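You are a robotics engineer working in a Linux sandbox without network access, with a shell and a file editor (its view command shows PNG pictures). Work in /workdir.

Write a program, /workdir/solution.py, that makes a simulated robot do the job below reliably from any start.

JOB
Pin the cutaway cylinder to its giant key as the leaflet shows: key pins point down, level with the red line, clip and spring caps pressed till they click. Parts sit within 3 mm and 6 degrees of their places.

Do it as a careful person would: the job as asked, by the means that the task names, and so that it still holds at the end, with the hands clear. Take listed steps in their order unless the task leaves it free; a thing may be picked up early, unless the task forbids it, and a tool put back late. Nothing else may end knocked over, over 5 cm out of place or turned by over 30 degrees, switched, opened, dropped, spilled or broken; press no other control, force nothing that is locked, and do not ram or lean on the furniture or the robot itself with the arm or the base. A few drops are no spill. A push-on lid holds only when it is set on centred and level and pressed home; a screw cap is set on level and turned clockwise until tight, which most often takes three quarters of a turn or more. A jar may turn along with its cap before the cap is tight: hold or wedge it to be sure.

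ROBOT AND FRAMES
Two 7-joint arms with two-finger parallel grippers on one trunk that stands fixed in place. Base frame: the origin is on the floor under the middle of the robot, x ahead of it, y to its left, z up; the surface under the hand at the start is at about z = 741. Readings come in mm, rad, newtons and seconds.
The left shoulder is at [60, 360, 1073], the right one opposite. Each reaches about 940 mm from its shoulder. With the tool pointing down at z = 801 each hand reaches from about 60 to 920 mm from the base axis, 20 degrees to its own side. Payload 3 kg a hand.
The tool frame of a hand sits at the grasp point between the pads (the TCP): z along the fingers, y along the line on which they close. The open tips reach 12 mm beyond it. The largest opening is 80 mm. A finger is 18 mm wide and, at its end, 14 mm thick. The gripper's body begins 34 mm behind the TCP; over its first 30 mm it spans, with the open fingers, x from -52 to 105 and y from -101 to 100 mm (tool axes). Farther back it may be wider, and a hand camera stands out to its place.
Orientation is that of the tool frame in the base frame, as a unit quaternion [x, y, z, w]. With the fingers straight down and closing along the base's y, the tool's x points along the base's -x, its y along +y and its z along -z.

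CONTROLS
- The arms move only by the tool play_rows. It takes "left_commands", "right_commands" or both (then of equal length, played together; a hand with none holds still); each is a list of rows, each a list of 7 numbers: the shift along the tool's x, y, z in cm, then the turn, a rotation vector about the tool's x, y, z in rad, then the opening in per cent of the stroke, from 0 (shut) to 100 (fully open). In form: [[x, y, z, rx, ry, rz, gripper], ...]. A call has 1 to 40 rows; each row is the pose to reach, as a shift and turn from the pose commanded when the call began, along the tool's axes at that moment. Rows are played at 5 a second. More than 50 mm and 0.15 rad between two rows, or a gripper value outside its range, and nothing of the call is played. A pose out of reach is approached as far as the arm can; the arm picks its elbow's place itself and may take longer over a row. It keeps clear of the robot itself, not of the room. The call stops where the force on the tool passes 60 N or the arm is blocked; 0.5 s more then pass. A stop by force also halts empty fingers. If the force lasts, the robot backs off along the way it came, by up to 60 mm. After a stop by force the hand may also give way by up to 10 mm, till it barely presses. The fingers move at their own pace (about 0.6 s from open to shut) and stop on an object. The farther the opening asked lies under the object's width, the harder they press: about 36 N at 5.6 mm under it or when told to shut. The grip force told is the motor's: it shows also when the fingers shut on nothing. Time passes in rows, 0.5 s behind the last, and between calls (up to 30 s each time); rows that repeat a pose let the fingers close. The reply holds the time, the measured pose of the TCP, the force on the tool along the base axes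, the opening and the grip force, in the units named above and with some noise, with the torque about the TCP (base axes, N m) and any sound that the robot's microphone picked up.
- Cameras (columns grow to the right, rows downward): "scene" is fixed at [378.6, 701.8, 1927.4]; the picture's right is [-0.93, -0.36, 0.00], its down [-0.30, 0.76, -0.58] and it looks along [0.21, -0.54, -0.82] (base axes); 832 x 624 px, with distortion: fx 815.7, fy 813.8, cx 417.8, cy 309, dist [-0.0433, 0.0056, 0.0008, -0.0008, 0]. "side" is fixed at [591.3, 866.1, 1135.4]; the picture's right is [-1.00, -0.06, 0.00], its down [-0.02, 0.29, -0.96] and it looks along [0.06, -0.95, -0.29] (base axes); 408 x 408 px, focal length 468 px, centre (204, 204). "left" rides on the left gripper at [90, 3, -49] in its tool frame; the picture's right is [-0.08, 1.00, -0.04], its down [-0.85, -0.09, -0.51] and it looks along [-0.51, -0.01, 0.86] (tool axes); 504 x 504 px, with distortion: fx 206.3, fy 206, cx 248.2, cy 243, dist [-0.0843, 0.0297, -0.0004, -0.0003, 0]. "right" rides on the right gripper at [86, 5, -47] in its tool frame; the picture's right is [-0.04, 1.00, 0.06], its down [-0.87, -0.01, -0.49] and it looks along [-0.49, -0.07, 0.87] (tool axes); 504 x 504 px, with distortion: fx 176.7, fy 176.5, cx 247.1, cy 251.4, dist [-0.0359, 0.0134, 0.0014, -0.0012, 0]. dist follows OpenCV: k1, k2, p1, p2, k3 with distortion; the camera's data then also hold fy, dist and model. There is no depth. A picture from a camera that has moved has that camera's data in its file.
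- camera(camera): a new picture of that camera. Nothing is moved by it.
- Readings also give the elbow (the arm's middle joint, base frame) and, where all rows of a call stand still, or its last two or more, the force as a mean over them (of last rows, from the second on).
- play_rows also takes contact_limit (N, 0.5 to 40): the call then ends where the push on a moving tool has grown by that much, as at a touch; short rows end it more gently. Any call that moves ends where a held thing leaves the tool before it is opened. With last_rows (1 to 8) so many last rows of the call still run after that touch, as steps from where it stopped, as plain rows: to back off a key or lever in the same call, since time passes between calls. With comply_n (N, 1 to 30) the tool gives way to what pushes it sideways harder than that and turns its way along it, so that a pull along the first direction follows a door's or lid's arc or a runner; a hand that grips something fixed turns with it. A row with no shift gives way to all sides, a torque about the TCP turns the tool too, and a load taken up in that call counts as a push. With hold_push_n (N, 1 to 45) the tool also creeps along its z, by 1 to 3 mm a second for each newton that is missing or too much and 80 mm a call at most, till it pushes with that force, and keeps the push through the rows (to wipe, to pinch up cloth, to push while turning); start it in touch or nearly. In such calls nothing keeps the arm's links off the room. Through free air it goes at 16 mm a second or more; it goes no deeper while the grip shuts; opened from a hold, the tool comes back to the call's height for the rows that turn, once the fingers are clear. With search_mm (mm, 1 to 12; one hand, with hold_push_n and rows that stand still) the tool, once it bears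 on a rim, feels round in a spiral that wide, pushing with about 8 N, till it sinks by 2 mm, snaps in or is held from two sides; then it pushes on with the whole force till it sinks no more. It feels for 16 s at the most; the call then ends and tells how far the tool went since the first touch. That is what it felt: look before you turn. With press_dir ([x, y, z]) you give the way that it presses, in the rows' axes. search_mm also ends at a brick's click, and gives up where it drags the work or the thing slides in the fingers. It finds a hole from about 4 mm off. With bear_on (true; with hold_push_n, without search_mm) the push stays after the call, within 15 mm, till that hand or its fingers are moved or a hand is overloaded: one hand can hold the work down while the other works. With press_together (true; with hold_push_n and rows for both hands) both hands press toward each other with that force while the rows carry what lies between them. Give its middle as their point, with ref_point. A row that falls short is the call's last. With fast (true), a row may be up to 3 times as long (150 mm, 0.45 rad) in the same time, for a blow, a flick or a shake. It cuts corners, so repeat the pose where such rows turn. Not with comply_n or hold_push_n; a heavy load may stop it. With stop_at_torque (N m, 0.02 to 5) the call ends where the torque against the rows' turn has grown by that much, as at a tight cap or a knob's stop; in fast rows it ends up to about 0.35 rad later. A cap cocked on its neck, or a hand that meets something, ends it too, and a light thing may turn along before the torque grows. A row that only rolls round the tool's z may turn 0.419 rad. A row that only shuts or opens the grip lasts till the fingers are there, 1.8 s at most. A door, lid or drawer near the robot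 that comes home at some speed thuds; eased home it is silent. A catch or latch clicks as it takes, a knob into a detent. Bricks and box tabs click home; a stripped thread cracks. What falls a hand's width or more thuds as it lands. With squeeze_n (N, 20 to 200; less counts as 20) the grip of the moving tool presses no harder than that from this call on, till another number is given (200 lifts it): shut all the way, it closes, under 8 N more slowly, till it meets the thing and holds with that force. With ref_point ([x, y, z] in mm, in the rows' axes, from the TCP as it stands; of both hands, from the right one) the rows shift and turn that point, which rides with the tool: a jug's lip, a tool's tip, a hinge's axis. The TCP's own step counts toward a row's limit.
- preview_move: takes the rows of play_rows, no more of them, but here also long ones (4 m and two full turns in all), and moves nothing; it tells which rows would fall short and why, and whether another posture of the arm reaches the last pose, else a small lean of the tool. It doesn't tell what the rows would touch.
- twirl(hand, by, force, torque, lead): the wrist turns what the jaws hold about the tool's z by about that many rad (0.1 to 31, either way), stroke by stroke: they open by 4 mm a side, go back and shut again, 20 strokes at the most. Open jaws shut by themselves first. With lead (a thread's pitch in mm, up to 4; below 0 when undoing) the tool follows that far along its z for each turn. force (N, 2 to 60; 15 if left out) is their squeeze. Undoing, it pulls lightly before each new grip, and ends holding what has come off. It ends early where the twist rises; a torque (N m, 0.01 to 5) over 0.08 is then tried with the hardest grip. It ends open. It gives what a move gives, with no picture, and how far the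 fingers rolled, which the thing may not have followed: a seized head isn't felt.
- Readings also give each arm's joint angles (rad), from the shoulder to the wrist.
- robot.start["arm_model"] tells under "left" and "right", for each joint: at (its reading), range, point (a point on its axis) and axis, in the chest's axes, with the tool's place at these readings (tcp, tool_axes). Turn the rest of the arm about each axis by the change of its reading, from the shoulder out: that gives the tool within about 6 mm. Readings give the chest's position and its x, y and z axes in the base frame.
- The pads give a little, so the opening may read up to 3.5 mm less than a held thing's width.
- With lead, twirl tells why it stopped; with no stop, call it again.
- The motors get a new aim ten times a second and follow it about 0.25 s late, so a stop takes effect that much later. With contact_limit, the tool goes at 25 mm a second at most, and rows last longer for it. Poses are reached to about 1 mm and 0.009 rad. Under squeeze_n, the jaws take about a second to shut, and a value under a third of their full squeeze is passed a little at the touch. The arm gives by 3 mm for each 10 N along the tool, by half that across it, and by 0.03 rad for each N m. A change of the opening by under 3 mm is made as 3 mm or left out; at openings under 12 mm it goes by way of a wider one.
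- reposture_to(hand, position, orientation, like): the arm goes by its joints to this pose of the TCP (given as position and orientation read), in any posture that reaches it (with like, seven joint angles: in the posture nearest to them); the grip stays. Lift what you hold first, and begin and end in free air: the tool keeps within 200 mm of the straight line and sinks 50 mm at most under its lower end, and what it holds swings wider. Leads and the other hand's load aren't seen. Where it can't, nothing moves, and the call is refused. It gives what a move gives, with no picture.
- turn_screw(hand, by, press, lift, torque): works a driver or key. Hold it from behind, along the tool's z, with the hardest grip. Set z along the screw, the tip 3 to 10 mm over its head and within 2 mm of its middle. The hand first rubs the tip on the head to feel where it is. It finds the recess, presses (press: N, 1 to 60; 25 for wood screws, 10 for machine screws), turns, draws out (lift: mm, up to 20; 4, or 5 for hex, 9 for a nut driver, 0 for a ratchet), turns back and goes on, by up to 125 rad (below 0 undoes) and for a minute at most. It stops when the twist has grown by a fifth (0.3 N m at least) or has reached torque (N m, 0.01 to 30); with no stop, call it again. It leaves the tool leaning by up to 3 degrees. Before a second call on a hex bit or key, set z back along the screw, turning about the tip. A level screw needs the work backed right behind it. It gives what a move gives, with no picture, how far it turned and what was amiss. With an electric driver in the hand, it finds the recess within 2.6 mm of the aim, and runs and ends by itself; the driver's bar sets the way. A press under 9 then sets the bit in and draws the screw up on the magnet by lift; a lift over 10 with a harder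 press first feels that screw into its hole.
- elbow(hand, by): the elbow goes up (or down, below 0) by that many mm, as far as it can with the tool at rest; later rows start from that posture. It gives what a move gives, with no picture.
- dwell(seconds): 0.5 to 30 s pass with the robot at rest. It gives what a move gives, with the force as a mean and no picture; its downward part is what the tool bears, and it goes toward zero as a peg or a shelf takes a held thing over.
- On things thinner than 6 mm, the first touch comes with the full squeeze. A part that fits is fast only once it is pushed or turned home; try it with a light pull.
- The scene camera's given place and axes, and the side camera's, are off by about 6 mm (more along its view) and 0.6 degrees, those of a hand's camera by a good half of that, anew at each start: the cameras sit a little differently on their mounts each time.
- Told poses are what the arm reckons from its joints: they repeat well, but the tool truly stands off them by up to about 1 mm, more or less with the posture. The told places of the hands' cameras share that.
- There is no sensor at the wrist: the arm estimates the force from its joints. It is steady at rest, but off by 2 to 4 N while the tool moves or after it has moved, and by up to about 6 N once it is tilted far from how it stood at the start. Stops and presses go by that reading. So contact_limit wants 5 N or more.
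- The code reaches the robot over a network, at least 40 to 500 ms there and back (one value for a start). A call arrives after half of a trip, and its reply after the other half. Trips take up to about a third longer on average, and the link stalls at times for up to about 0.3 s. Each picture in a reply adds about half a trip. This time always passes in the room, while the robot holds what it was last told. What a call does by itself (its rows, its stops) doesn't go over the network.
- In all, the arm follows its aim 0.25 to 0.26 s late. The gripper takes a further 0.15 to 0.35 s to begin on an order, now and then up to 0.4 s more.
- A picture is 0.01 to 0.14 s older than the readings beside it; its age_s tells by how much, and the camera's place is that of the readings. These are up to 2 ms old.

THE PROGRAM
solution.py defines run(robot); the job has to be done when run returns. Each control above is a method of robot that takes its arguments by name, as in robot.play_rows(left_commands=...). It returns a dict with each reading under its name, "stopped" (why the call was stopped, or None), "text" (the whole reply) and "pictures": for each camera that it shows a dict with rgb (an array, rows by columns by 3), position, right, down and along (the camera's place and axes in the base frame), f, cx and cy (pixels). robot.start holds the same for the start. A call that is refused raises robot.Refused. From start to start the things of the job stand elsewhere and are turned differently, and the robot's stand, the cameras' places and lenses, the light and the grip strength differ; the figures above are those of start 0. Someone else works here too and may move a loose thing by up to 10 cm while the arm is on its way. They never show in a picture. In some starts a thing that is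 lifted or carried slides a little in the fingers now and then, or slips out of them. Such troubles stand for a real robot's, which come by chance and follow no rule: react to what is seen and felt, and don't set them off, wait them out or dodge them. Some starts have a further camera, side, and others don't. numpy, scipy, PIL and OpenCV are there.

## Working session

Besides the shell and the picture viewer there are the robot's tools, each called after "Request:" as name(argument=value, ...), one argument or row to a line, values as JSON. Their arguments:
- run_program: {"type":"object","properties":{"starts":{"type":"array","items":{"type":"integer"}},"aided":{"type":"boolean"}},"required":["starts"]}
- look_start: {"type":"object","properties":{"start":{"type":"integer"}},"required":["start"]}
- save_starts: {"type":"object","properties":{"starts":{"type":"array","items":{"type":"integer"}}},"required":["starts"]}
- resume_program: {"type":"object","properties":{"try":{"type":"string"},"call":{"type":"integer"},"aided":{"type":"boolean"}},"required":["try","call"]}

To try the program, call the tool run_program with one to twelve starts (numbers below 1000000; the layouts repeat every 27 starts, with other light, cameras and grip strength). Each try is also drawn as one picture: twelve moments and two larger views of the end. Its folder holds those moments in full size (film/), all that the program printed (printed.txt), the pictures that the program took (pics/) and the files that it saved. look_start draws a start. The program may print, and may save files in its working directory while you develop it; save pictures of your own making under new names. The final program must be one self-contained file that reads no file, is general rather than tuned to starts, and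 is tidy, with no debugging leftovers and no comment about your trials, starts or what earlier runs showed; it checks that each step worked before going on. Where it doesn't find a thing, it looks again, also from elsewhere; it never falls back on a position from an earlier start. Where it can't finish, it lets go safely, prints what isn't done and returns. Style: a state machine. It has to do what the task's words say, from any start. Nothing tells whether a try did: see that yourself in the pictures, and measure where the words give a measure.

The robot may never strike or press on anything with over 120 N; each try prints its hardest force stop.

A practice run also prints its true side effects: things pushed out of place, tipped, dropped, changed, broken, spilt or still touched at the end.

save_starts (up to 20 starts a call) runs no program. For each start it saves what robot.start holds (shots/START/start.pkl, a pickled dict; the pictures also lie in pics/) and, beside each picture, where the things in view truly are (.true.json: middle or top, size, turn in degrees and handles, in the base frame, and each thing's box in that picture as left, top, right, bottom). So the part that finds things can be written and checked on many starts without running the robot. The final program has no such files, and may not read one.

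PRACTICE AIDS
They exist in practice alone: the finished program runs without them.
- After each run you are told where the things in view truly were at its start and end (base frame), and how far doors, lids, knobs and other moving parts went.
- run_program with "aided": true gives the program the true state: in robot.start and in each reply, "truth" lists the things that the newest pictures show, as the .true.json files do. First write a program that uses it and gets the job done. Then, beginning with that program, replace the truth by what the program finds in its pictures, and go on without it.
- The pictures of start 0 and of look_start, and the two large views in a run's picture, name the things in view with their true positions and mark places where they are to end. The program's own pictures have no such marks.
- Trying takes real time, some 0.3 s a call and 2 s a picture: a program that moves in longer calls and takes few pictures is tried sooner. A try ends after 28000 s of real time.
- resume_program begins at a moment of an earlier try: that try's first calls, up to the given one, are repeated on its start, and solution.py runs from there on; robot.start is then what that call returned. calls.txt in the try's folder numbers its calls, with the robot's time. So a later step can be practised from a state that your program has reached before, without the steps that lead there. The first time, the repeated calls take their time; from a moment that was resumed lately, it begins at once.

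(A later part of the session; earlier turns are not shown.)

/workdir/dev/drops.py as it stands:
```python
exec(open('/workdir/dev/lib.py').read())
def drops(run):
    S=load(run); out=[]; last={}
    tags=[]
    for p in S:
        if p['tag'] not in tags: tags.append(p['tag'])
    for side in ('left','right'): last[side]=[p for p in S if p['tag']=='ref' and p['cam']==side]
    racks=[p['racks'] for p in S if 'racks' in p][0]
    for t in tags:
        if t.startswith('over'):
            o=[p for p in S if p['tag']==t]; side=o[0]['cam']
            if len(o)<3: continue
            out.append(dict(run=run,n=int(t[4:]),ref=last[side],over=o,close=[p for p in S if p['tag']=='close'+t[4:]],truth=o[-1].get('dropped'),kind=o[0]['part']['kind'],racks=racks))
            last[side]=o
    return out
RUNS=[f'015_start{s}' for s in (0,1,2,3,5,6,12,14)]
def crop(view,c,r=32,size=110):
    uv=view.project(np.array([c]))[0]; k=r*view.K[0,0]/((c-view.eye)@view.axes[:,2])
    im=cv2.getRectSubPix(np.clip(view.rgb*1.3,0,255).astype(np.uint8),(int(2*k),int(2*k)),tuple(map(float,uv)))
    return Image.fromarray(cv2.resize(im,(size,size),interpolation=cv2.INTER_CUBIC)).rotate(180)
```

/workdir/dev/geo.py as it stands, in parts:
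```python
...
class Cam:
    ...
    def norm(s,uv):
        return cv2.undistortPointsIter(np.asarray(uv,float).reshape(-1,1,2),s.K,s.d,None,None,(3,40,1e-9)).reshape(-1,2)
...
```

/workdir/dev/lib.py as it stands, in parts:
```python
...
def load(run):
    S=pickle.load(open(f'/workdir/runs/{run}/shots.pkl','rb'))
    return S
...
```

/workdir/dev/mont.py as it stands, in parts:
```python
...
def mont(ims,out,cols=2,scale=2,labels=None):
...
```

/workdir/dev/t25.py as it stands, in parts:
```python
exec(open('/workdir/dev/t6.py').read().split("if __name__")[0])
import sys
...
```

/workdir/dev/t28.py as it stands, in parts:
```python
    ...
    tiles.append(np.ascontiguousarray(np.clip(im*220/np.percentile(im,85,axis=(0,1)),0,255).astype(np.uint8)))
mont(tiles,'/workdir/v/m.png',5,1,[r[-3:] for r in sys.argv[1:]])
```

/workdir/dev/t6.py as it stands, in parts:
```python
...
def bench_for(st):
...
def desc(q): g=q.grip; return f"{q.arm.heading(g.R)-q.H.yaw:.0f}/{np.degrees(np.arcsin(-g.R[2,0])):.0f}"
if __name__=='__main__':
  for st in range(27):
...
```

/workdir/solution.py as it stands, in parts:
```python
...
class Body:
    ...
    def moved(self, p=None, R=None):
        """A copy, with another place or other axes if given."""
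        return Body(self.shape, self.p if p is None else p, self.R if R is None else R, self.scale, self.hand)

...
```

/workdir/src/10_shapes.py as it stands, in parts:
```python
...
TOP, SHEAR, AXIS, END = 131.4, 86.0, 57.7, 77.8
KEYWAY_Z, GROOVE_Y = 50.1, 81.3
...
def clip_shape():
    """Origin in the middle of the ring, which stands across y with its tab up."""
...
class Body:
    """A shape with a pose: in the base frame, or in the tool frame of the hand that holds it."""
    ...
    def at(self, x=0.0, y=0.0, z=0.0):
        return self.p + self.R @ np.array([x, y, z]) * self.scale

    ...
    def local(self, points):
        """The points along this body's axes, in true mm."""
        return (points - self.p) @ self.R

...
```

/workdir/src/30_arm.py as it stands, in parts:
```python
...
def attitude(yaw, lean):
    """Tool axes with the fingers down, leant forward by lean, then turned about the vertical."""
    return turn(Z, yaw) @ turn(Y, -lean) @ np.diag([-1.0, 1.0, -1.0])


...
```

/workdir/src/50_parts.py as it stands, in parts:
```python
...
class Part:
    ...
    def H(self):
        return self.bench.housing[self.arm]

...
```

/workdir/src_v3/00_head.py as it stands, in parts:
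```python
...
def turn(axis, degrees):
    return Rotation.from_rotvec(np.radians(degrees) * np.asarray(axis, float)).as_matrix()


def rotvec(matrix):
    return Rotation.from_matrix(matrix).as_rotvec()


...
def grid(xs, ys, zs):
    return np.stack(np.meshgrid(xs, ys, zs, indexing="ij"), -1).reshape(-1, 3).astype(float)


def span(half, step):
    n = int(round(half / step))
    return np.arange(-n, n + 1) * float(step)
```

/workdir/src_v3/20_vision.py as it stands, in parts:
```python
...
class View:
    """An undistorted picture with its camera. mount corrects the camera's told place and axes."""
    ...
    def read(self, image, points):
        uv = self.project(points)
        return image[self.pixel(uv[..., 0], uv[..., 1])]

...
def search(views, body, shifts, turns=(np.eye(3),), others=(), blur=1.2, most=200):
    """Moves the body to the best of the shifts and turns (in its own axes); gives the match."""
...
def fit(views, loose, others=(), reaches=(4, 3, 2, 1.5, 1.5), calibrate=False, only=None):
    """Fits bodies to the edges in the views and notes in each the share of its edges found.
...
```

Request:
run_program(
  starts=[151,152,153,154,155,156,157,158,159,160,161,162],
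)

```text
start 151: the program ran to its end; ended at 1002 s after 552 calls; force stops 0; side effects: none; picture: runs/032_start151/film.png
truly, at the start (base frame, mm): giant key middle [669.0, -305.0, 771.0], turned -95.0 degrees; red key pin middle [818.0, 156.0, 752.0], turned -95.0 degrees; driver pin middle [829.0, -367.0, 751.0], turned -95.0 degrees; green key pin middle [746.0, 295.0, 758.0], turned -95.0 degrees; driver pin middle [822.0, 200.0, 751.0], turned -95.0 degrees; blue key pin middle [837.0, -280.0, 754.0], turned -95.0 degrees; driver pin middle [729.0, 120.0, 751.0], turned -95.0 degrees; purple key pin middle [841.0, -236.0, 760.0], turned -95.0 degrees; driver pin middle [833.0, -323.0, 751.0], turned -95.0 degrees; yellow key pin middle [733.0, 164.0, 756.0], turned -95.0 degrees; driver pin middle [814.0, 112.0, 751.0], turned -95.0 degrees; spring cap middle [737.0, 208.0, 756.0], turned -95.0 degrees; spring cap middle [826.0, 244.0, 756.0], turned -95.0 degrees; spring cap middle [742.0, 252.0, 756.0], turned -95.0 degrees; spring cap middle [830.0, 287.0, 756.0], turned -95.0 degrees; spring cap middle [825.0, -411.0, 756.0], turned -95.0 degrees
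truly, at the end (base frame, mm): giant key middle [771.0, -78.0, 784.0], turned -95.0 degrees; red key pin middle [779.0, 5.0, 808.0], turned -154.0 degrees; driver pin middle [769.0, -94.0, 833.0], turned -40.0 degrees; green key pin middle [776.0, -20.0, 802.0], turned -154.0 degrees; driver pin middle [774.0, -45.0, 833.0], turned -128.0 degrees; blue key pin middle [773.0, -45.0, 806.0], turned -35.0 degrees; driver pin middle [778.0, 5.0, 833.0], turned -134.0 degrees; purple key pin middle [771.0, -70.0, 800.0], turned -43.0 degrees; driver pin middle [771.0, -69.0, 833.0], turned -41.0 degrees; yellow key pin middle [769.0, -94.0, 804.0], turned -151.0 degrees; driver pin middle [775.0, -20.0, 833.0], turned -111.0 degrees; spring cap middle [779.0, 5.0, 862.0], turned -155.0 degrees; spring cap middle [774.0, -45.0, 862.0], turned -161.0 degrees; spring cap middle [776.0, -20.0, 862.0], turned -155.0 degrees; spring cap middle [772.0, -69.0, 862.0], turned -160.0 degrees; spring cap middle [769.0, -94.0, 862.0], turned -35.0 degrees
All done.

start 152: the program ran to its end; ended at 985 s after 562 calls; force stops 0; side effects: none; picture: runs/032_start152/film.png
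truly, at the start (base frame, mm): giant key middle [674.0, -301.0, 769.0], turned -94.0 degrees; red key pin middle [821.0, 297.0, 751.0], turned -94.0 degrees; driver pin middle [835.0, -359.0, 749.0], turned -94.0 degrees; green key pin middle [733.0, 258.0, 757.0], turned -94.0 degrees; driver pin middle [818.0, 252.0, 749.0], turned -94.0 degrees; blue key pin middle [809.0, 119.0, 753.0], turned -94.0 degrees; driver pin middle [844.0, -226.0, 749.0], turned -94.0 degrees; purple key pin middle [832.0, -404.0, 759.0], turned -94.0 degrees; driver pin middle [727.0, 170.0, 749.0], turned -94.0 degrees; yellow key pin middle [724.0, 125.0, 755.0], turned -94.0 degrees; driver pin middle [838.0, -315.0, 749.0], turned -94.0 degrees; spring cap middle [737.0, 303.0, 755.0], turned -94.0 degrees; spring cap middle [841.0, -271.0, 755.0], turned -94.0 degrees; spring cap middle [815.0, 208.0, 755.0], turned -94.0 degrees; spring cap middle [812.0, 164.0, 755.0], turned -94.0 degrees; spring cap middle [730.0, 214.0, 755.0], turned -94.0 degrees
truly, at the end (base frame, mm): giant key middle [770.0, -71.0, 783.0], turned -94.0 degrees; red key pin middle [776.0, 13.0, 807.0], turned -151.0 degrees; driver pin middle [769.0, -88.0, 832.0], turned -38.0 degrees; green key pin middle [774.0, -12.0, 801.0], turned -153.0 degrees; driver pin middle [774.0, -12.0, 832.0], turned -135.0 degrees; blue key pin middle [773.0, -37.0, 805.0], turned 170.0 degrees; driver pin middle [772.0, -37.0, 832.0], turned -37.0 degrees; purple key pin middle [771.0, -62.0, 799.0], turned -43.0 degrees; driver pin middle [776.0, 12.0, 832.0], turned -129.0 degrees; yellow key pin middle [770.0, -88.0, 803.0], turned -156.0 degrees; driver pin middle [771.0, -62.0, 832.0], turned -41.0 degrees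; spring cap middle [774.0, -13.0, 862.0], turned -154.0 degrees; spring cap middle [769.0, -88.0, 862.0], turned -34.0 degrees; spring cap middle [771.0, -63.0, 862.0], turned -154.0 degrees; spring cap middle [773.0, -38.0, 862.0], turned -154.0 degrees; spring cap middle [776.0, 13.0, 862.0], turned -152.0 degrees
All done.

start 153: the program ran to its end; ended at 903 s after 548 calls; force stops 0; side effects: none; picture: runs/032_start153/film.png
truly, at the start (base frame, mm): giant key middle [689.0, -273.0, 769.0], turned -91.0 degrees; red key pin middle [802.0, 329.0, 751.0], turned -91.0 degrees; driver pin middle [854.0, -235.0, 749.0], turned -91.0 degrees; green key pin middle [853.0, -322.0, 756.0], turned -91.0 degrees; driver pin middle [802.0, 286.0, 749.0], turned -91.0 degrees; blue key pin middle [800.0, 156.0, 753.0], turned -91.0 degrees; driver pin middle [855.0, -192.0, 749.0], turned -91.0 degrees; purple key pin middle [715.0, 157.0, 758.0], turned -91.0 degrees; driver pin middle [800.0, 199.0, 749.0], turned -91.0 degrees; yellow key pin middle [853.0, -365.0, 755.0], turned -91.0 degrees; driver pin middle [715.0, 200.0, 749.0], turned -91.0 degrees; spring cap middle [801.0, 242.0, 754.0], turned -91.0 degrees; spring cap middle [717.0, 330.0, 754.0], turned -91.0 degrees; spring cap middle [716.0, 244.0, 754.0], turned -91.0 degrees; spring cap middle [854.0, -278.0, 754.0], turned -91.0 degrees; spring cap middle [717.0, 287.0, 754.0], turned -91.0 degrees
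truly, at the end (base frame, mm): giant key middle [773.0, -38.0, 782.0], turned -91.0 degrees; red key pin middle [773.0, 44.0, 805.0], turned -151.0 degrees; driver pin middle [772.0, -54.0, 830.0], turned -36.0 degrees; green key pin middle [773.0, 19.0, 800.0], turned -34.0 degrees; driver pin middle [773.0, -5.0, 830.0], turned -118.0 degrees; blue key pin middle [773.0, -6.0, 803.0], turned 159.0 degrees; driver pin middle [771.0, -30.0, 830.0], turned -35.0 degrees; purple key pin middle [772.0, -30.0, 798.0], turned -151.0 degrees; driver pin middle [773.0, 19.0, 830.0], turned -116.0 degrees; yellow key pin middle [772.0, -54.0, 802.0], turned -33.0 degrees; driver pin middle [773.0, 43.0, 830.0], turned -115.0 degrees; spring cap middle [772.0, -30.0, 859.0], turned -144.0 degrees; spring cap middle [773.0, -5.0, 859.0], turned -151.0 degrees; spring cap middle [773.0, 44.0, 859.0], turned -151.0 degrees; spring cap middle [772.0, -54.0, 859.0], turned -32.0 degrees; spring cap middle [773.0, 19.0, 859.0], turned -150.0 degrees
All done.

start 154: the program ran to its end; ended at 919 s after 550 calls; force stops 0; side effects: none; picture: runs/032_start154/film.png
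truly, at the start (base frame, mm): giant key middle [660.0, -315.0, 768.0], turned -96.0 degrees; red key pin middle [808.0, 104.0, 750.0], turned -96.0 degrees; driver pin middle [825.0, 273.0, 749.0], turned -102.0 degrees; green key pin middle [741.0, 282.0, 756.0], turned -96.0 degrees; driver pin middle [828.0, -292.0, 749.0], turned -96.0 degrees; blue key pin middle [819.0, -377.0, 752.0], turned -96.0 degrees; driver pin middle [817.0, 189.0, 749.0], turned -96.0 degrees; purple key pin middle [724.0, 113.0, 758.0], turned -96.0 degrees; driver pin middle [815.0, -419.0, 749.0], turned -96.0 degrees; yellow key pin middle [832.0, -250.0, 754.0], turned -96.0 degrees; driver pin middle [728.0, 155.0, 749.0], turned -96.0 degrees; spring cap middle [732.0, 197.0, 754.0], turned -96.0 degrees; spring cap middle [821.0, 231.0, 754.0], turned -96.0 degrees; spring cap middle [737.0, 240.0, 754.0], turned -96.0 degrees; spring cap middle [823.0, -335.0, 754.0], turned -96.0 degrees; spring cap middle [813.0, 146.0, 754.0], turned -96.0 degrees
truly, at the end (base frame, mm): giant key middle [763.0, -88.0, 781.0], turned -96.0 degrees; red key pin middle [772.0, -8.0, 804.0], turned 169.0 degrees; driver pin middle [767.0, -56.0, 828.0], turned -135.0 degrees; green key pin middle [769.0, -32.0, 799.0], turned -153.0 degrees; driver pin middle [764.0, -80.0, 828.0], turned -53.0 degrees; blue key pin middle [767.0, -55.0, 802.0], turned -38.0 degrees; driver pin middle [769.0, -31.0, 828.0], turned -123.0 degrees; purple key pin middle [764.0, -79.0, 797.0], turned -144.0 degrees; driver pin middle [762.0, -104.0, 828.0], turned -36.0 degrees; yellow key pin middle [762.0, -103.0, 800.0], turned -38.0 degrees; driver pin middle [771.0, -8.0, 828.0], turned -124.0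 degrees; spring cap middle [772.0, -8.0, 857.0], turned -156.0 degrees; spring cap middle [764.0, -79.0, 857.0], turned -155.0 degrees; spring cap middle [769.0, -32.0, 857.0], turned -156.0 degrees; spring cap middle [762.0, -103.0, 857.0], turned -25.0 degrees; spring cap middle [767.0, -55.0, 857.0], turned -156.0 degrees
All done.

start 155: the program ran to its end; ended at 937 s after 557 calls; force stops 0; side effects: none; picture: runs/032_start155/film.png
truly, at the start (base frame, mm): giant key middle [692.0, -241.0, 768.0], turned -90.0 degrees; red key pin middle [717.0, 363.0, 750.0], turned -90.0 degrees; driver pin middle [802.0, 363.0, 748.0], turned -90.0 degrees; green key pin middle [858.0, -202.0, 756.0], turned -90.0 degrees; driver pin middle [802.0, 319.0, 748.0], turned -90.0 degrees; blue key pin middle [716.0, 189.0, 752.0], turned -90.0 degrees; driver pin middle [802.0, 275.0, 748.0], turned -90.0 degrees; purple key pin middle [716.0, 232.0, 758.0], turned -90.0 degrees; driver pin middle [801.0, 232.0, 748.0], turned -90.0 degrees; yellow key pin middle [801.0, 188.0, 754.0], turned -90.0 degrees; driver pin middle [717.0, 320.0, 748.0], turned -90.0 degrees; spring cap middle [858.0, -158.0, 754.0], turned -90.0 degrees; spring cap middle [857.0, -289.0, 754.0], turned -90.0 degrees; spring cap middle [857.0, -245.0, 754.0], turned -90.0 degrees; spring cap middle [717.0, 276.0, 754.0], turned -90.0 degrees; spring cap middle [857.0, -332.0, 754.0], turned -90.0 degrees
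truly, at the end (base frame, mm): giant key middle [774.0, -6.0, 782.0], turned -91.0 degrees; red key pin middle [775.0, 77.0, 805.0], turned -147.0 degrees; driver pin middle [774.0, -22.0, 830.0], turned -144.0 degrees; green key pin middle [775.0, 53.0, 799.0], turned -34.0 degrees; driver pin middle [775.0, 3.0, 830.0], turned -150.0 degrees; blue key pin middle [774.0, 28.0, 803.0], turned -152.0 degrees; driver pin middle [775.0, 28.0, 830.0], turned -150.0 degrees; purple key pin middle [774.0, 3.0, 798.0], turned -149.0 degrees; driver pin middle [774.0, 53.0, 830.0], turned -147.0 degrees; yellow key pin middle [774.0, -22.0, 801.0], turned 174.0 degrees; driver pin middle [775.0, 76.0, 830.0], turned -117.0 degrees; spring cap middle [775.0, 52.0, 859.0], turned -36.0 degrees; spring cap middle [774.0, 3.0, 859.0], turned -30.0 degrees; spring cap middle [775.0, 28.0, 859.0], turned -32.0 degrees; spring cap middle [775.0, 77.0, 859.0], turned -147.0 degrees; spring cap middle [774.0, -22.0, 859.0], turned -34.0 degrees
All done.

start 156: the program ran to its end; ended at 968 s after 552 calls; force stops 0; side effects: none; picture: runs/032_start156/film.png
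truly, at the start (base frame, mm): giant key middle [673.0, -261.0, 780.0], turned -89.0 degrees; red key pin middle [687.0, 302.0, 762.0], turned -89.0 degrees; driver pin middle [771.0, 348.0, 760.0], turned -89.0 degrees; green key pin middle [688.0, 212.0, 767.0], turned -89.0 degrees; driver pin middle [772.0, 303.0, 760.0], turned -89.0 degrees; blue key pin middle [686.0, 347.0, 764.0], turned -89.0 degrees; driver pin middle [772.0, 258.0, 760.0], turned -89.0 degrees; purple key pin middle [838.0, -306.0, 769.0], turned -89.0 degrees; driver pin middle [773.0, 213.0, 760.0], turned -89.0 degrees; yellow key pin middle [688.0, 167.0, 766.0], turned -89.0 degrees; driver pin middle [773.0, 168.0, 760.0], turned -89.0 degrees; spring cap middle [837.0, -172.0, 765.0], turned -89.0 degrees; spring cap middle [837.0, -217.0, 765.0], turned -89.0 degrees; spring cap middle [838.0, -261.0, 765.0], turned -89.0 degrees; spring cap middle [687.0, 257.0, 765.0], turned -89.0 degrees; spring cap middle [839.0, -351.0, 765.0], turned -89.0 degrees
truly, at the end (base frame, mm): giant key middle [751.0, -24.0, 794.0], turned -89.0 degrees; red key pin middle [750.0, 61.0, 818.0], turned -136.0 degrees; driver pin middle [751.0, -40.0, 843.0], turned -145.0 degrees; green key pin middle [750.0, 35.0, 812.0], turned -147.0 degrees; driver pin middle [750.0, -16.0, 843.0], turned -150.0 degrees; blue key pin middle [750.0, 10.0, 816.0], turned -148.0 degrees; driver pin middle [751.0, 10.0, 843.0], turned -144.0 degrees; purple key pin middle [751.0, -16.0, 810.0], turned -33.0 degrees; driver pin middle [749.0, 35.0, 843.0], turned -148.0 degrees; yellow key pin middle [751.0, -41.0, 814.0], turned -148.0 degrees; driver pin middle [750.0, 61.0, 843.0], turned 168.0 degrees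; spring cap middle [750.0, 35.0, 873.0], turned -29.0 degrees; spring cap middle [750.0, 10.0, 873.0], turned -29.0 degrees; spring cap middle [750.0, -16.0, 873.0], turned -30.0 degrees; spring cap middle [749.0, 60.0, 873.0], turned -146.0 degrees; spring cap middle [750.0, -41.0, 873.0], turned -30.0 degrees
All done.

start 157: the program ran to its end; ended at 1104 s after 551 calls; force stops 0; side effects: none; picture: runs/032_start157/film.png
truly, at the start (base frame, mm): giant key middle [664.0, -305.0, 776.0], turned -93.0 degrees; red key pin middle [792.0, 118.0, 758.0], turned -93.0 degrees; driver pin middle [802.0, 293.0, 756.0], turned -93.0 degrees; green key pin middle [826.0, -360.0, 764.0], turned -93.0 degrees; driver pin middle [800.0, 249.0, 756.0], turned -93.0 degrees; blue key pin middle [833.0, -229.0, 760.0], turned -93.0 degrees; driver pin middle [797.0, 206.0, 756.0], turned -93.0 degrees; purple key pin middle [710.0, 167.0, 766.0], turned -93.0 degrees; driver pin middle [715.0, 254.0, 756.0], turned -93.0 degrees; yellow key pin middle [795.0, 162.0, 762.0], turned -93.0 degrees; driver pin middle [708.0, 123.0, 756.0], turned -93.0 degrees; spring cap middle [717.0, 298.0, 762.0], turned -93.0 degrees; spring cap middle [831.0, -273.0, 762.0], turned -93.0 degrees; spring cap middle [828.0, -317.0, 762.0], turned -93.0 degrees; spring cap middle [712.0, 210.0, 762.0], turned -93.0 degrees; spring cap middle [824.0, -404.0, 762.0], turned -93.0 degrees
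truly, at the end (base frame, mm): giant key middle [757.0, -74.0, 789.0], turned -93.0 degrees; red key pin middle [762.0, 9.0, 813.0], turned 173.0 degrees; driver pin middle [756.0, -90.0, 838.0], turned -145.0 degrees; green key pin middle [760.0, -16.0, 807.0], turned -39.0 degrees; driver pin middle [758.0, -65.0, 838.0], turned -149.0 degrees; blue key pin middle [759.0, -41.0, 811.0], turned -32.0 degrees; driver pin middle [758.0, -41.0, 838.0], turned -140.0 degrees; purple key pin middle [758.0, -65.0, 805.0], turned -148.0 degrees; driver pin middle [760.0, -16.0, 838.0], turned -122.0 degrees; yellow key pin middle [756.0, -90.0, 809.0], turned -151.0 degrees; driver pin middle [762.0, 9.0, 838.0], turned -133.0 degrees; spring cap middle [760.0, -16.0, 867.0], turned -153.0 degrees; spring cap middle [759.0, -40.0, 867.0], turned -33.0 degrees; spring cap middle [757.0, -65.0, 867.0], turned -33.0 degrees; spring cap middle [761.0, 9.0, 867.0], turned -151.0 degrees; spring cap middle [756.0, -90.0, 867.0], turned -34.0 degrees
All done.

start 158: the program ran to its end; ended at 994 s after 555 calls; force stops 0; side effects: none; picture: runs/032_start158/film.png
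truly, at the start (base frame, mm): giant key middle [648.0, -311.0, 778.0], turned -95.0 degrees; red key pin middle [794.0, 152.0, 760.0], turned -95.0 degrees; driver pin middle [809.0, -371.0, 758.0], turned -95.0 degrees; green key pin middle [705.0, 117.0, 765.0], turned -95.0 degrees; driver pin middle [716.0, 244.0, 758.0], turned -95.0 degrees; blue key pin middle [805.0, 279.0, 762.0], turned -95.0 degrees; driver pin middle [797.0, 195.0, 758.0], turned -95.0 degrees; purple key pin middle [713.0, 202.0, 767.0], turned -95.0 degrees; driver pin middle [790.0, 110.0, 758.0], turned -95.0 degrees; yellow key pin middle [801.0, 237.0, 764.0], turned -95.0 degrees; driver pin middle [816.0, -286.0, 758.0], turned -95.0 degrees; spring cap middle [820.0, -244.0, 763.0], turned -95.0 degrees; spring cap middle [709.0, 160.0, 763.0], turned -95.0 degrees; spring cap middle [812.0, -329.0, 763.0], turned -95.0 degrees; spring cap middle [720.0, 287.0, 763.0], turned -95.0 degrees; spring cap middle [805.0, -413.0, 763.0], turned -95.0 degrees
truly, at the end (base frame, mm): giant key middle [749.0, -83.0, 790.0], turned -95.0 degrees; red key pin middle [755.0, -2.0, 814.0], turned -145.0 degrees; driver pin middle [747.0, -98.0, 838.0], turned -60.0 degrees; green key pin middle [753.0, -26.0, 808.0], turned -157.0 degrees; driver pin middle [754.0, -2.0, 837.0], turned -103.0 degrees; blue key pin middle [751.0, -50.0, 812.0], turned -155.0 degrees; driver pin middle [750.0, -50.0, 837.0], turned -156.0 degrees; purple key pin middle [749.0, -74.0, 806.0], turned -149.0 degrees; driver pin middle [753.0, -26.0, 838.0], turned 169.0 degrees; yellow key pin middle [747.0, -98.0, 810.0], turned -154.0 degrees; driver pin middle [749.0, -74.0, 838.0], turned -39.0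 degrees; spring cap middle [751.0, -50.0, 866.0], turned -36.0 degrees; spring cap middle [755.0, -2.0, 866.0], turned -153.0 degrees; spring cap middle [749.0, -74.0, 866.0], turned -37.0 degrees; spring cap middle [753.0, -26.0, 866.0], turned -155.0 degrees; spring cap middle [747.0, -98.0, 866.0], turned -36.0 degrees
All done.

start 159: the program ran to its end; ended at 1126 s after 545 calls; force stops 0; side effects: none; picture: runs/032_start159/film.png
truly, at the start (base frame, mm): giant key middle [661.0, -299.0, 780.0], turned -94.0 degrees; red key pin middle [721.0, 260.0, 761.0], turned -94.0 degrees; driver pin middle [809.0, 298.0, 760.0], turned -94.0 degrees; green key pin middle [712.0, 128.0, 767.0], turned -94.0 degrees; driver pin middle [806.0, 254.0, 760.0], turned -94.0 degrees; blue key pin middle [724.0, 304.0, 763.0], turned -94.0 degrees; driver pin middle [803.0, 210.0, 760.0], turned -94.0 degrees; purple key pin middle [718.0, 216.0, 769.0], turned -94.0 degrees; driver pin middle [800.0, 166.0, 760.0], turned -94.0 degrees; yellow key pin middle [715.0, 172.0, 765.0], turned -94.0 degrees; driver pin middle [796.0, 122.0, 760.0], turned -94.0 degrees; spring cap middle [832.0, -225.0, 765.0], turned -94.0 degrees; spring cap middle [829.0, -269.0, 765.0], turned -94.0 degrees; spring cap middle [826.0, -313.0, 765.0], turned -94.0 degrees; spring cap middle [822.0, -357.0, 765.0], turned -94.0 degrees; spring cap middle [819.0, -401.0, 765.0], turned -94.0 degrees
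truly, at the end (base frame, mm): giant key middle [758.0, -69.0, 793.0], turned -94.0 degrees; red key pin middle [764.0, 14.0, 817.0], turned -152.0 degrees; driver pin middle [756.0, -85.0, 842.0], turned -149.0 degrees; green key pin middle [762.0, -11.0, 811.0], turned -149.0 degrees; driver pin middle [759.0, -61.0, 842.0], turned -149.0 degrees; blue key pin middle [760.0, -36.0, 815.0], turned -152.0 degrees; driver pin middle [760.0, -35.0, 842.0], turned -164.0 degrees; purple key pin middle [759.0, -60.0, 809.0], turned -154.0 degrees; driver pin middle [762.0, -11.0, 842.0], turned -152.0 degrees; yellow key pin middle [756.0, -86.0, 813.0], turned -151.0 degrees; driver pin middle [764.0, 14.0, 842.0], turned 170.0 degrees; spring cap middle [764.0, 14.0, 871.0], turned -35.0 degrees; spring cap middle [762.0, -11.0, 871.0], turned -34.0 degrees; spring cap middle [760.0, -36.0, 871.0], turned -34.0 degrees; spring cap middle [758.0, -60.0, 871.0], turned -34.0 degrees; spring cap middle [757.0, -85.0, 871.0], turned -37.0 degrees
All done.

start 160: the program ran to its end; ended at 1150 s after 548 calls; force stops 0; side effects: none; picture: runs/032_start160/film.png
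truly, at the start (base frame, mm): giant key middle [678.0, -203.0, 784.0], turned -87.0 degrees; red key pin middle [845.0, -242.0, 766.0], turned -87.0 degrees; driver pin middle [679.0, 228.0, 764.0], turned -87.0 degrees; green key pin middle [675.0, 314.0, 772.0], turned -87.0 degrees; driver pin middle [758.0, 361.0, 764.0], turned -87.0 degrees; blue key pin middle [673.0, 357.0, 768.0], turned -87.0 degrees; driver pin middle [763.0, 232.0, 764.0], turned -87.0 degrees; purple key pin middle [671.0, 401.0, 774.0], turned -87.0 degrees; driver pin middle [762.0, 275.0, 764.0], turned -87.0 degrees; yellow key pin middle [756.0, 404.0, 770.0], turned -87.0 degrees; driver pin middle [843.0, -199.0, 764.0], turned -87.0 degrees; spring cap middle [839.0, -112.0, 770.0], turned -87.0 degrees; spring cap middle [841.0, -155.0, 770.0], turned -87.0 degrees; spring cap middle [760.0, 318.0, 770.0], turned -87.0 degrees; spring cap middle [677.0, 271.0, 770.0], turned -87.0 degrees; spring cap middle [847.0, -285.0, 770.0], turned -87.0 degrees
truly, at the end (base frame, mm): giant key middle [748.0, 36.0, 797.0], turned -87.0 degrees; red key pin middle [744.0, 118.0, 821.0], turned -31.0 degrees; driver pin middle [744.0, 118.0, 845.0], turned -113.0 degrees; green key pin middle [745.0, 94.0, 815.0], turned -139.0 degrees; driver pin middle [747.0, 45.0, 845.0], turned -115.0 degrees; blue key pin middle [746.0, 70.0, 819.0], turned -113.0 degrees; driver pin middle [745.0, 93.0, 845.0], turned 168.0 degrees; purple key pin middle [746.0, 45.0, 813.0], turned -140.0 degrees; driver pin middle [746.0, 69.0, 845.0], turned -117.0 degrees; yellow key pin middle [748.0, 20.0, 817.0], turned -144.0 degrees; driver pin middle [748.0, 21.0, 845.0], turned -38.0 degrees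; spring cap middle [746.0, 69.0, 874.0], turned -27.0 degrees; spring cap middle [747.0, 45.0, 874.0], turned -27.0 degrees; spring cap middle [745.0, 94.0, 874.0], turned -147.0 degrees; spring cap middle [744.0, 118.0, 874.0], turned -146.0 degrees; spring cap middle [748.0, 21.0, 874.0], turned -23.0 degrees
All done.

start 161: the program ran to its end; ended at 1014 s after 567 calls; force stops 0; side effects: none; picture: runs/032_start161/film.png
truly, at the start (base frame, mm): giant key middle [667.0, -231.0, 767.0], turned -90.0 degrees; red key pin middle [685.0, 242.0, 748.0], turned -90.0 degrees; driver pin middle [832.0, -322.0, 746.0], turned -90.0 degrees; green key pin middle [685.0, 197.0, 754.0], turned -90.0 degrees; driver pin middle [770.0, 332.0, 746.0], turned -90.0 degrees; blue key pin middle [685.0, 332.0, 750.0], turned -90.0 degrees; driver pin middle [770.0, 287.0, 746.0], turned -90.0 degrees; purple key pin middle [685.0, 287.0, 756.0], turned -90.0 degrees; driver pin middle [770.0, 242.0, 746.0], turned -90.0 degrees; yellow key pin middle [770.0, 377.0, 752.0], turned -90.0 degrees; driver pin middle [770.0, 198.0, 746.0], turned -90.0 degrees; spring cap middle [831.0, -143.0, 752.0], turned -90.0 degrees; spring cap middle [832.0, -188.0, 752.0], turned -90.0 degrees; spring cap middle [832.0, -233.0, 752.0], turned -90.0 degrees; spring cap middle [832.0, -277.0, 752.0], turned -90.0 degrees; spring cap middle [685.0, 376.0, 752.0], turned -90.0 degrees
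truly, at the end (base frame, mm): giant key middle [746.0, 5.0, 781.0], turned -90.0 degrees; red key pin middle [746.0, 90.0, 805.0], turned -150.0 degrees; driver pin middle [746.0, -11.0, 830.0], turned -33.0 degrees; green key pin middle [745.0, 64.0, 799.0], turned -168.0 degrees; driver pin middle [746.0, 14.0, 830.0], turned -147.0 degrees; blue key pin middle [746.0, 40.0, 803.0], turned -151.0 degrees; driver pin middle [746.0, 40.0, 830.0], turned -151.0 degrees; purple key pin middle [746.0, 14.0, 797.0], turned -163.0 degrees; driver pin middle [745.0, 64.0, 830.0], turned -124.0 degrees; yellow key pin middle [746.0, -11.0, 801.0], turned -150.0 degrees; driver pin middle [746.0, 90.0, 830.0], turned 174.0 degrees; spring cap middle [746.0, 64.0, 860.0], turned -30.0 degrees; spring cap middle [746.0, 39.0, 860.0], turned -30.0 degrees; spring cap middle [746.0, 14.0, 860.0], turned -30.0 degrees; spring cap middle [746.0, -12.0, 860.0], turned -30.0 degrees; spring cap middle [746.0, 90.0, 860.0], turned -166.0 degrees
The driver pin has slipped from the fingers.
All done.

start 162: the program ran to its end; ended at 1030 s after 560 calls; force stops 0; side effects: none; picture: runs/032_start162/film.png
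truly, at the start (base frame, mm): giant key middle [660.0, -253.0, 776.0], turned -91.0 degrees; red key pin middle [693.0, 307.0, 758.0], turned -91.0 degrees; driver pin middle [826.0, -216.0, 756.0], turned -91.0 degrees; green key pin middle [694.0, 351.0, 763.0], turned -91.0 degrees; driver pin middle [775.0, 175.0, 756.0], turned -91.0 degrees; blue key pin middle [777.0, 262.0, 760.0], turned -91.0 degrees; driver pin middle [827.0, -173.0, 756.0], turned -91.0 degrees; purple key pin middle [692.0, 264.0, 765.0], turned -91.0 degrees; driver pin middle [776.0, 218.0, 756.0], turned -91.0 degrees; yellow key pin middle [824.0, -303.0, 762.0], turned -91.0 degrees; driver pin middle [825.0, -260.0, 756.0], turned -91.0 degrees; spring cap middle [690.0, 177.0, 761.0], turned -91.0 degrees; spring cap middle [779.0, 349.0, 761.0], turned -91.0 degrees; spring cap middle [778.0, 305.0, 761.0], turned -91.0 degrees; spring cap middle [691.0, 220.0, 761.0], turned -91.0 degrees; spring cap middle [823.0, -347.0, 761.0], turned -91.0 degrees
truly, at the end (base frame, mm): giant key middle [746.0, -19.0, 789.0], turned -91.0 degrees; red key pin middle [747.0, 63.0, 813.0], turned -150.0 degrees; driver pin middle [746.0, -10.0, 837.0], turned -31.0 degrees; green key pin middle [747.0, 39.0, 807.0], turned -150.0 degrees; driver pin middle [748.0, 64.0, 837.0], turned 173.0 degrees; blue key pin middle [746.0, 14.0, 811.0], turned -152.0 degrees; driver pin middle [746.0, 14.0, 837.0], turned -33.0 degrees; purple key pin middle [746.0, -10.0, 805.0], turned -148.0 degrees; driver pin middle [747.0, 39.0, 837.0], turned -153.0 degrees; yellow key pin middle [745.0, -35.0, 809.0], turned -33.0 degrees; driver pin middle [746.0, -35.0, 837.0], turned -34.0 degrees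; spring cap middle [748.0, 64.0, 866.0], turned -149.0 degrees; spring cap middle [746.0, -10.0, 866.0], turned -151.0 degrees; spring cap middle [747.0, 14.0, 866.0], turned -151.0 degrees; spring cap middle [747.0, 39.0, 866.0], turned -149.0 degrees; spring cap middle [746.0, -35.0, 866.0], turned -32.0 degrees
All done.
```

```bash
cd /workdir && ls runs/032_start151/pics | tail -4; cat > dev/t29.py <<'E'
exec(open('/workdir/dev/t6.py').read().split("if __name__")[0])
tiles=[]
for st in range(151,163):
    fs=sorted(glob.glob(f'/workdir/runs/032_start{st}/pics/*_left.png')+glob.glob(f'/workdir/runs/032_start{st}/pics/*_right.png'))
    b=bench_for(st%27); H=b.housing[b.left]; mounts={'left':np.zeros(6),'right':np.zeros(6)}
    def mk(f):
        d=json.load(open(f[:-4]+'.json')); d=d.get('camera',d) if isinstance(d.get('camera'),dict) else d
        return View({**d,'rgb':np.array(Image.open(f).convert('RGB'))},mounts['left' if 'left' in f else 'right'],{})
    L=[mk(f) for f in fs if 'left' in f]
    R=attitude(H.yaw-75,22); eye=H.p+H.R@[-15,135,125]+R@[88,4,-48]
    i=min(range(len(L)),key=lambda i:np.linalg.norm(L[i].eye-eye)); v=L[i]
    near=[w for w in L[:8] if np.linalg.norm(w.eye-H.at(z=80))<270]+[v]
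    search(near,H,grid(*[span(10,2)]*3),blur=2); fit(near,{H:(10,10,10,0,0,3,0.02)},reaches=(6,4,3,2,1.5,1.5),calibrate=True)
    late=[w for w in L[i+1:] if H.local(w.eye)[1]>110 and np.linalg.norm(w.eye-H.at(z=80))<300][-1:]
    c=Body(clip_shape(),H.at(0,GROOVE_Y,AXIS),H.R,H.scale); V=[v]+late
    search(V,c,grid(span(5,1),[0],span(8,1)),[turn(Y,a) for a in span(12,2)],[H]); fit(V,{c:(3,0.3,3,0.2,6,0.2)},[H])
    print(st,f'H {H.support:.2f} clip {c.support:.2f}',(H.local(c.p)-H.local(H.at(0,GROOVE_Y,AXIS))).round(1),np.degrees(rotvec(H.R.T@c.R)).round(1))
    tiles+=[crop(v,c.p,55,250),crop(mk(fs[-1]),H.at(z=90),100,250)]
mont(tiles,'/workdir/v/m.png',6,1,[s for s in range(151,163) for _ in 'ab'])
E
python3 dev/t29.py
```

```text
588_left.json
588_left.png
602_right.json
602_right.png
151 H 0.84 clip 0.74 [ 0.5 -0.3 -0.1] [ 0.1  0.5 -0.1]
152 H 0.88 clip 0.70 [-0.1 -0.   0.1] [ 0.  -0.5  0. ]
153 H 0.87 clip 0.13 [-7.3  0.  -6.8] [ -0.  -11.8  -0. ]
154 H 0.89 clip 0.77 [-0.2 -0.3 -0. ] [ 0.1 -0.2 -0.1]
155 H 0.85 clip 0.82 [ 0.  -0.1  0.8] [-0.  -0.4  0. ]
156 H 0.85 clip 0.81 [-0.  -0.3  0.2] [ 0. -0. -0.]
157 H 0.79 clip 0.77 [-0.1 -0.1  0.9] [-0.  -0.1 -0. ]
158 H 0.64 clip 0.76 [-2.5 -0.1  1. ] [ 0.   1.1 -0. ]
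159 H 0.79 clip 0.41 [-2.5  0.2  1.1] [ 0.   0.9 -0.1]
160 H 0.77 clip 0.55 [-0.  -0.2  0.7] [ 0.  -0.5 -0. ]
161 H 0.86 clip 0.72 [ 0.2 -0.4 -0.4] [-0.  -0.3 -0.1]
162 H 0.83 clip 0.73 [ 0.3 -0.1 -0.4] [-0.  -0.6 -0.1]
```

View /workdir/v/m.png

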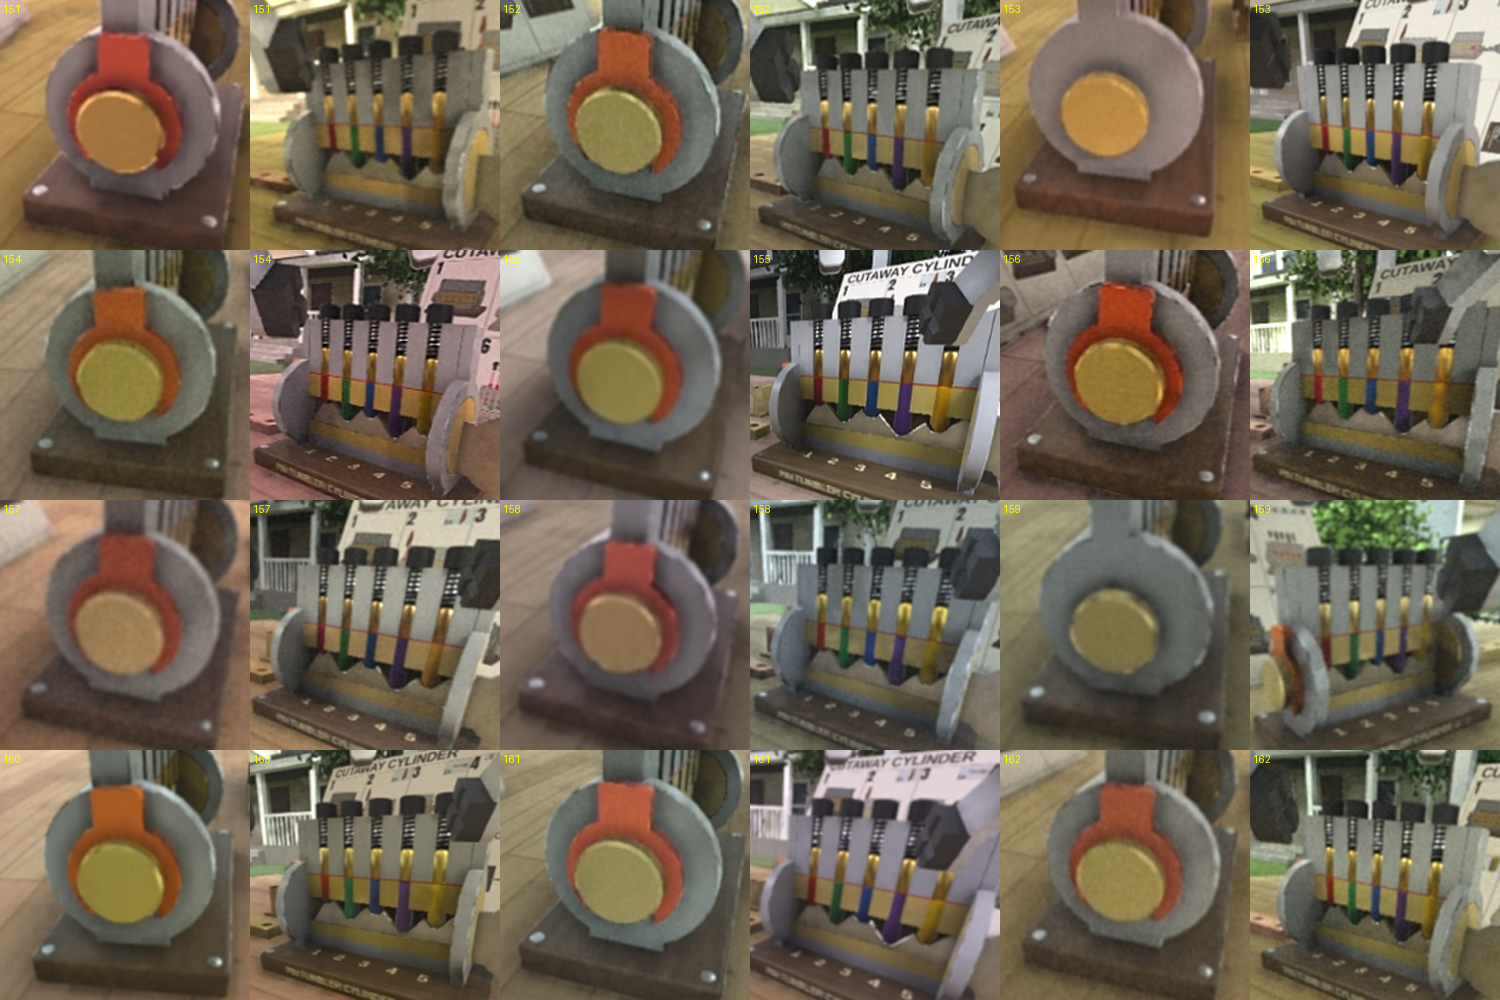

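```bash
cd /workdir && python3 - <<'E'
s=open('dev/t29.py').read()
s=s.replace("i=min(range(len(L)),","i=min(range(10,len(L)),")
s=s.replace("    search(near,H,grid(*[span(10,2)]*3),blur=2); fit(near,{H:(10,10,10,0,0,3,0.02)},reaches=(6,4,3,2,1.5,1.5),calibrate=True)\n",
"""    F=[]; rng=np.random.default_rng(0)
    for k in range(10):
        mounts['left'][:]=np.r_[rng.normal(0,3,3)*(k>0),0,0,0]; G=H.moved()
        search(near,G,grid(*[span(10,2)]*3),blur=2); fit(near,{G:(10,10,10,0,0,3,0.02)},reaches=(6,4,3,2,1.5,1.5),calibrate=True); F.append((G,mounts['left'].copy()))
    H,mounts['left'][:]=max(F,key=lambda f:f[0].support); fit(near,{H:(1,1,1,0,0,.3)},reaches=(2,1.5))
""")
s=s.replace("tiles+=[crop(v,c.p,55,250),crop(mk(fs[-1]),H.at(z=90),100,250)]","tiles+=[crop(v,c.p,55,200)]").replace("[s for s in range(151,163) for _ in 'ab']","list(range(151,163))")
open('dev/t29.py','w').write(s)
E
python3 dev/t29.py; cp solution.py /tmp/tested.py; python3 dev/final.py; cmp solution.py /tmp/tested.py && echo same; cat runs/032_start161/printed.txt
```

```text
151 H 0.85 clip 0.72 [ 0.5 -0.3 -0. ] [ 0.1  0.5 -0.1]
152 H 0.89 clip 0.64 [-0.2  0.   0.1] [ 0.1 -0.4  0. ]
153 H 0.87 clip 0.68 [-0.3 -0.2  0.8] [ 0.   0.6 -0. ]
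154 H 0.89 clip 0.77 [-0.2 -0.3 -0. ] [ 0.1 -0.2 -0.1]
155 H 0.85 clip 0.82 [-0.  -0.1  0.7] [-0.  -0.4  0. ]
156 H 0.85 clip 0.81 [-0.  -0.3  0.3] [ 0. -0. -0.]
157 H 0.79 clip 0.77 [-0.  -0.1  0.9] [ 0.  -0.1 -0.1]
158 H 0.78 clip 0.82 [-0.2 -0.   0.7] [ 0.1  1.1 -0.1]
159 H 0.79 clip 0.73 [ 0.1 -0.2  1.3] [ 0.  -0.1  0. ]
160 H 0.77 clip 0.53 [-0.1 -0.2  0.7] [ 0.  -0.5 -0. ]
161 H 0.86 clip 0.65 [ 0.1 -0.4 -0.2] [-0.  -0.3 -0.1]
162 H 0.83 clip 0.75 [ 0.3 -0.1 -0.4] [-0.  -0.6 -0.1]
once: []
same
The driver pin has slipped from the fingers.
All done.
```

View /workdir/v/m.png

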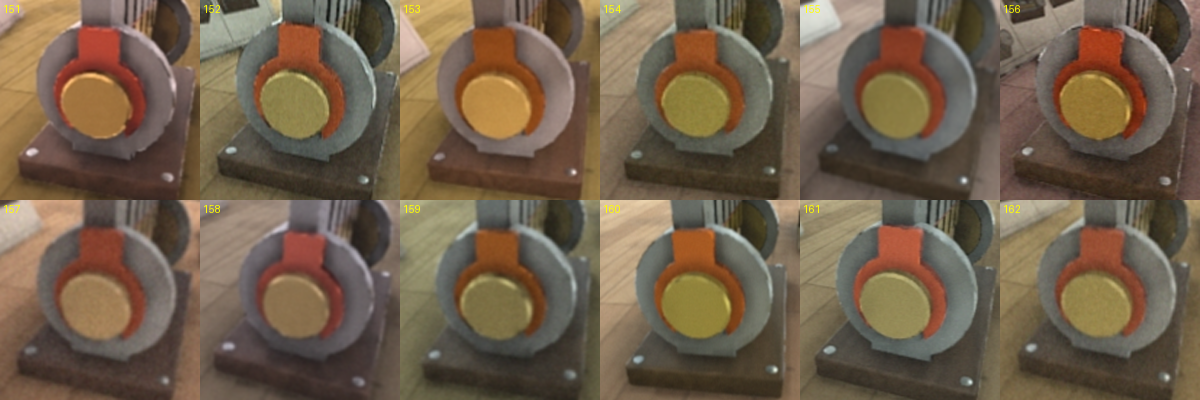

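View /workdir/runs/032_start161/film.png

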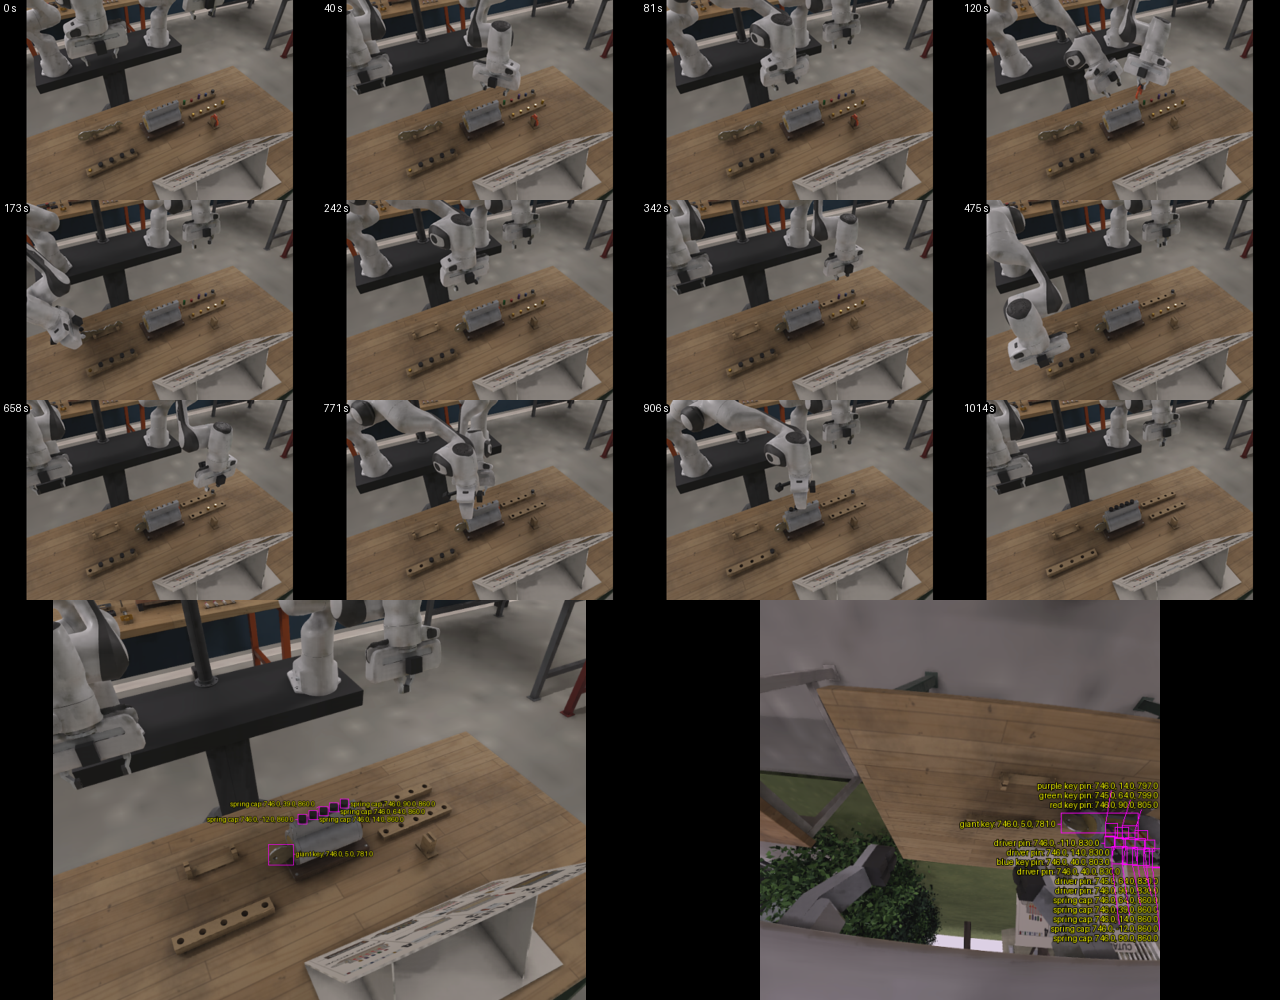

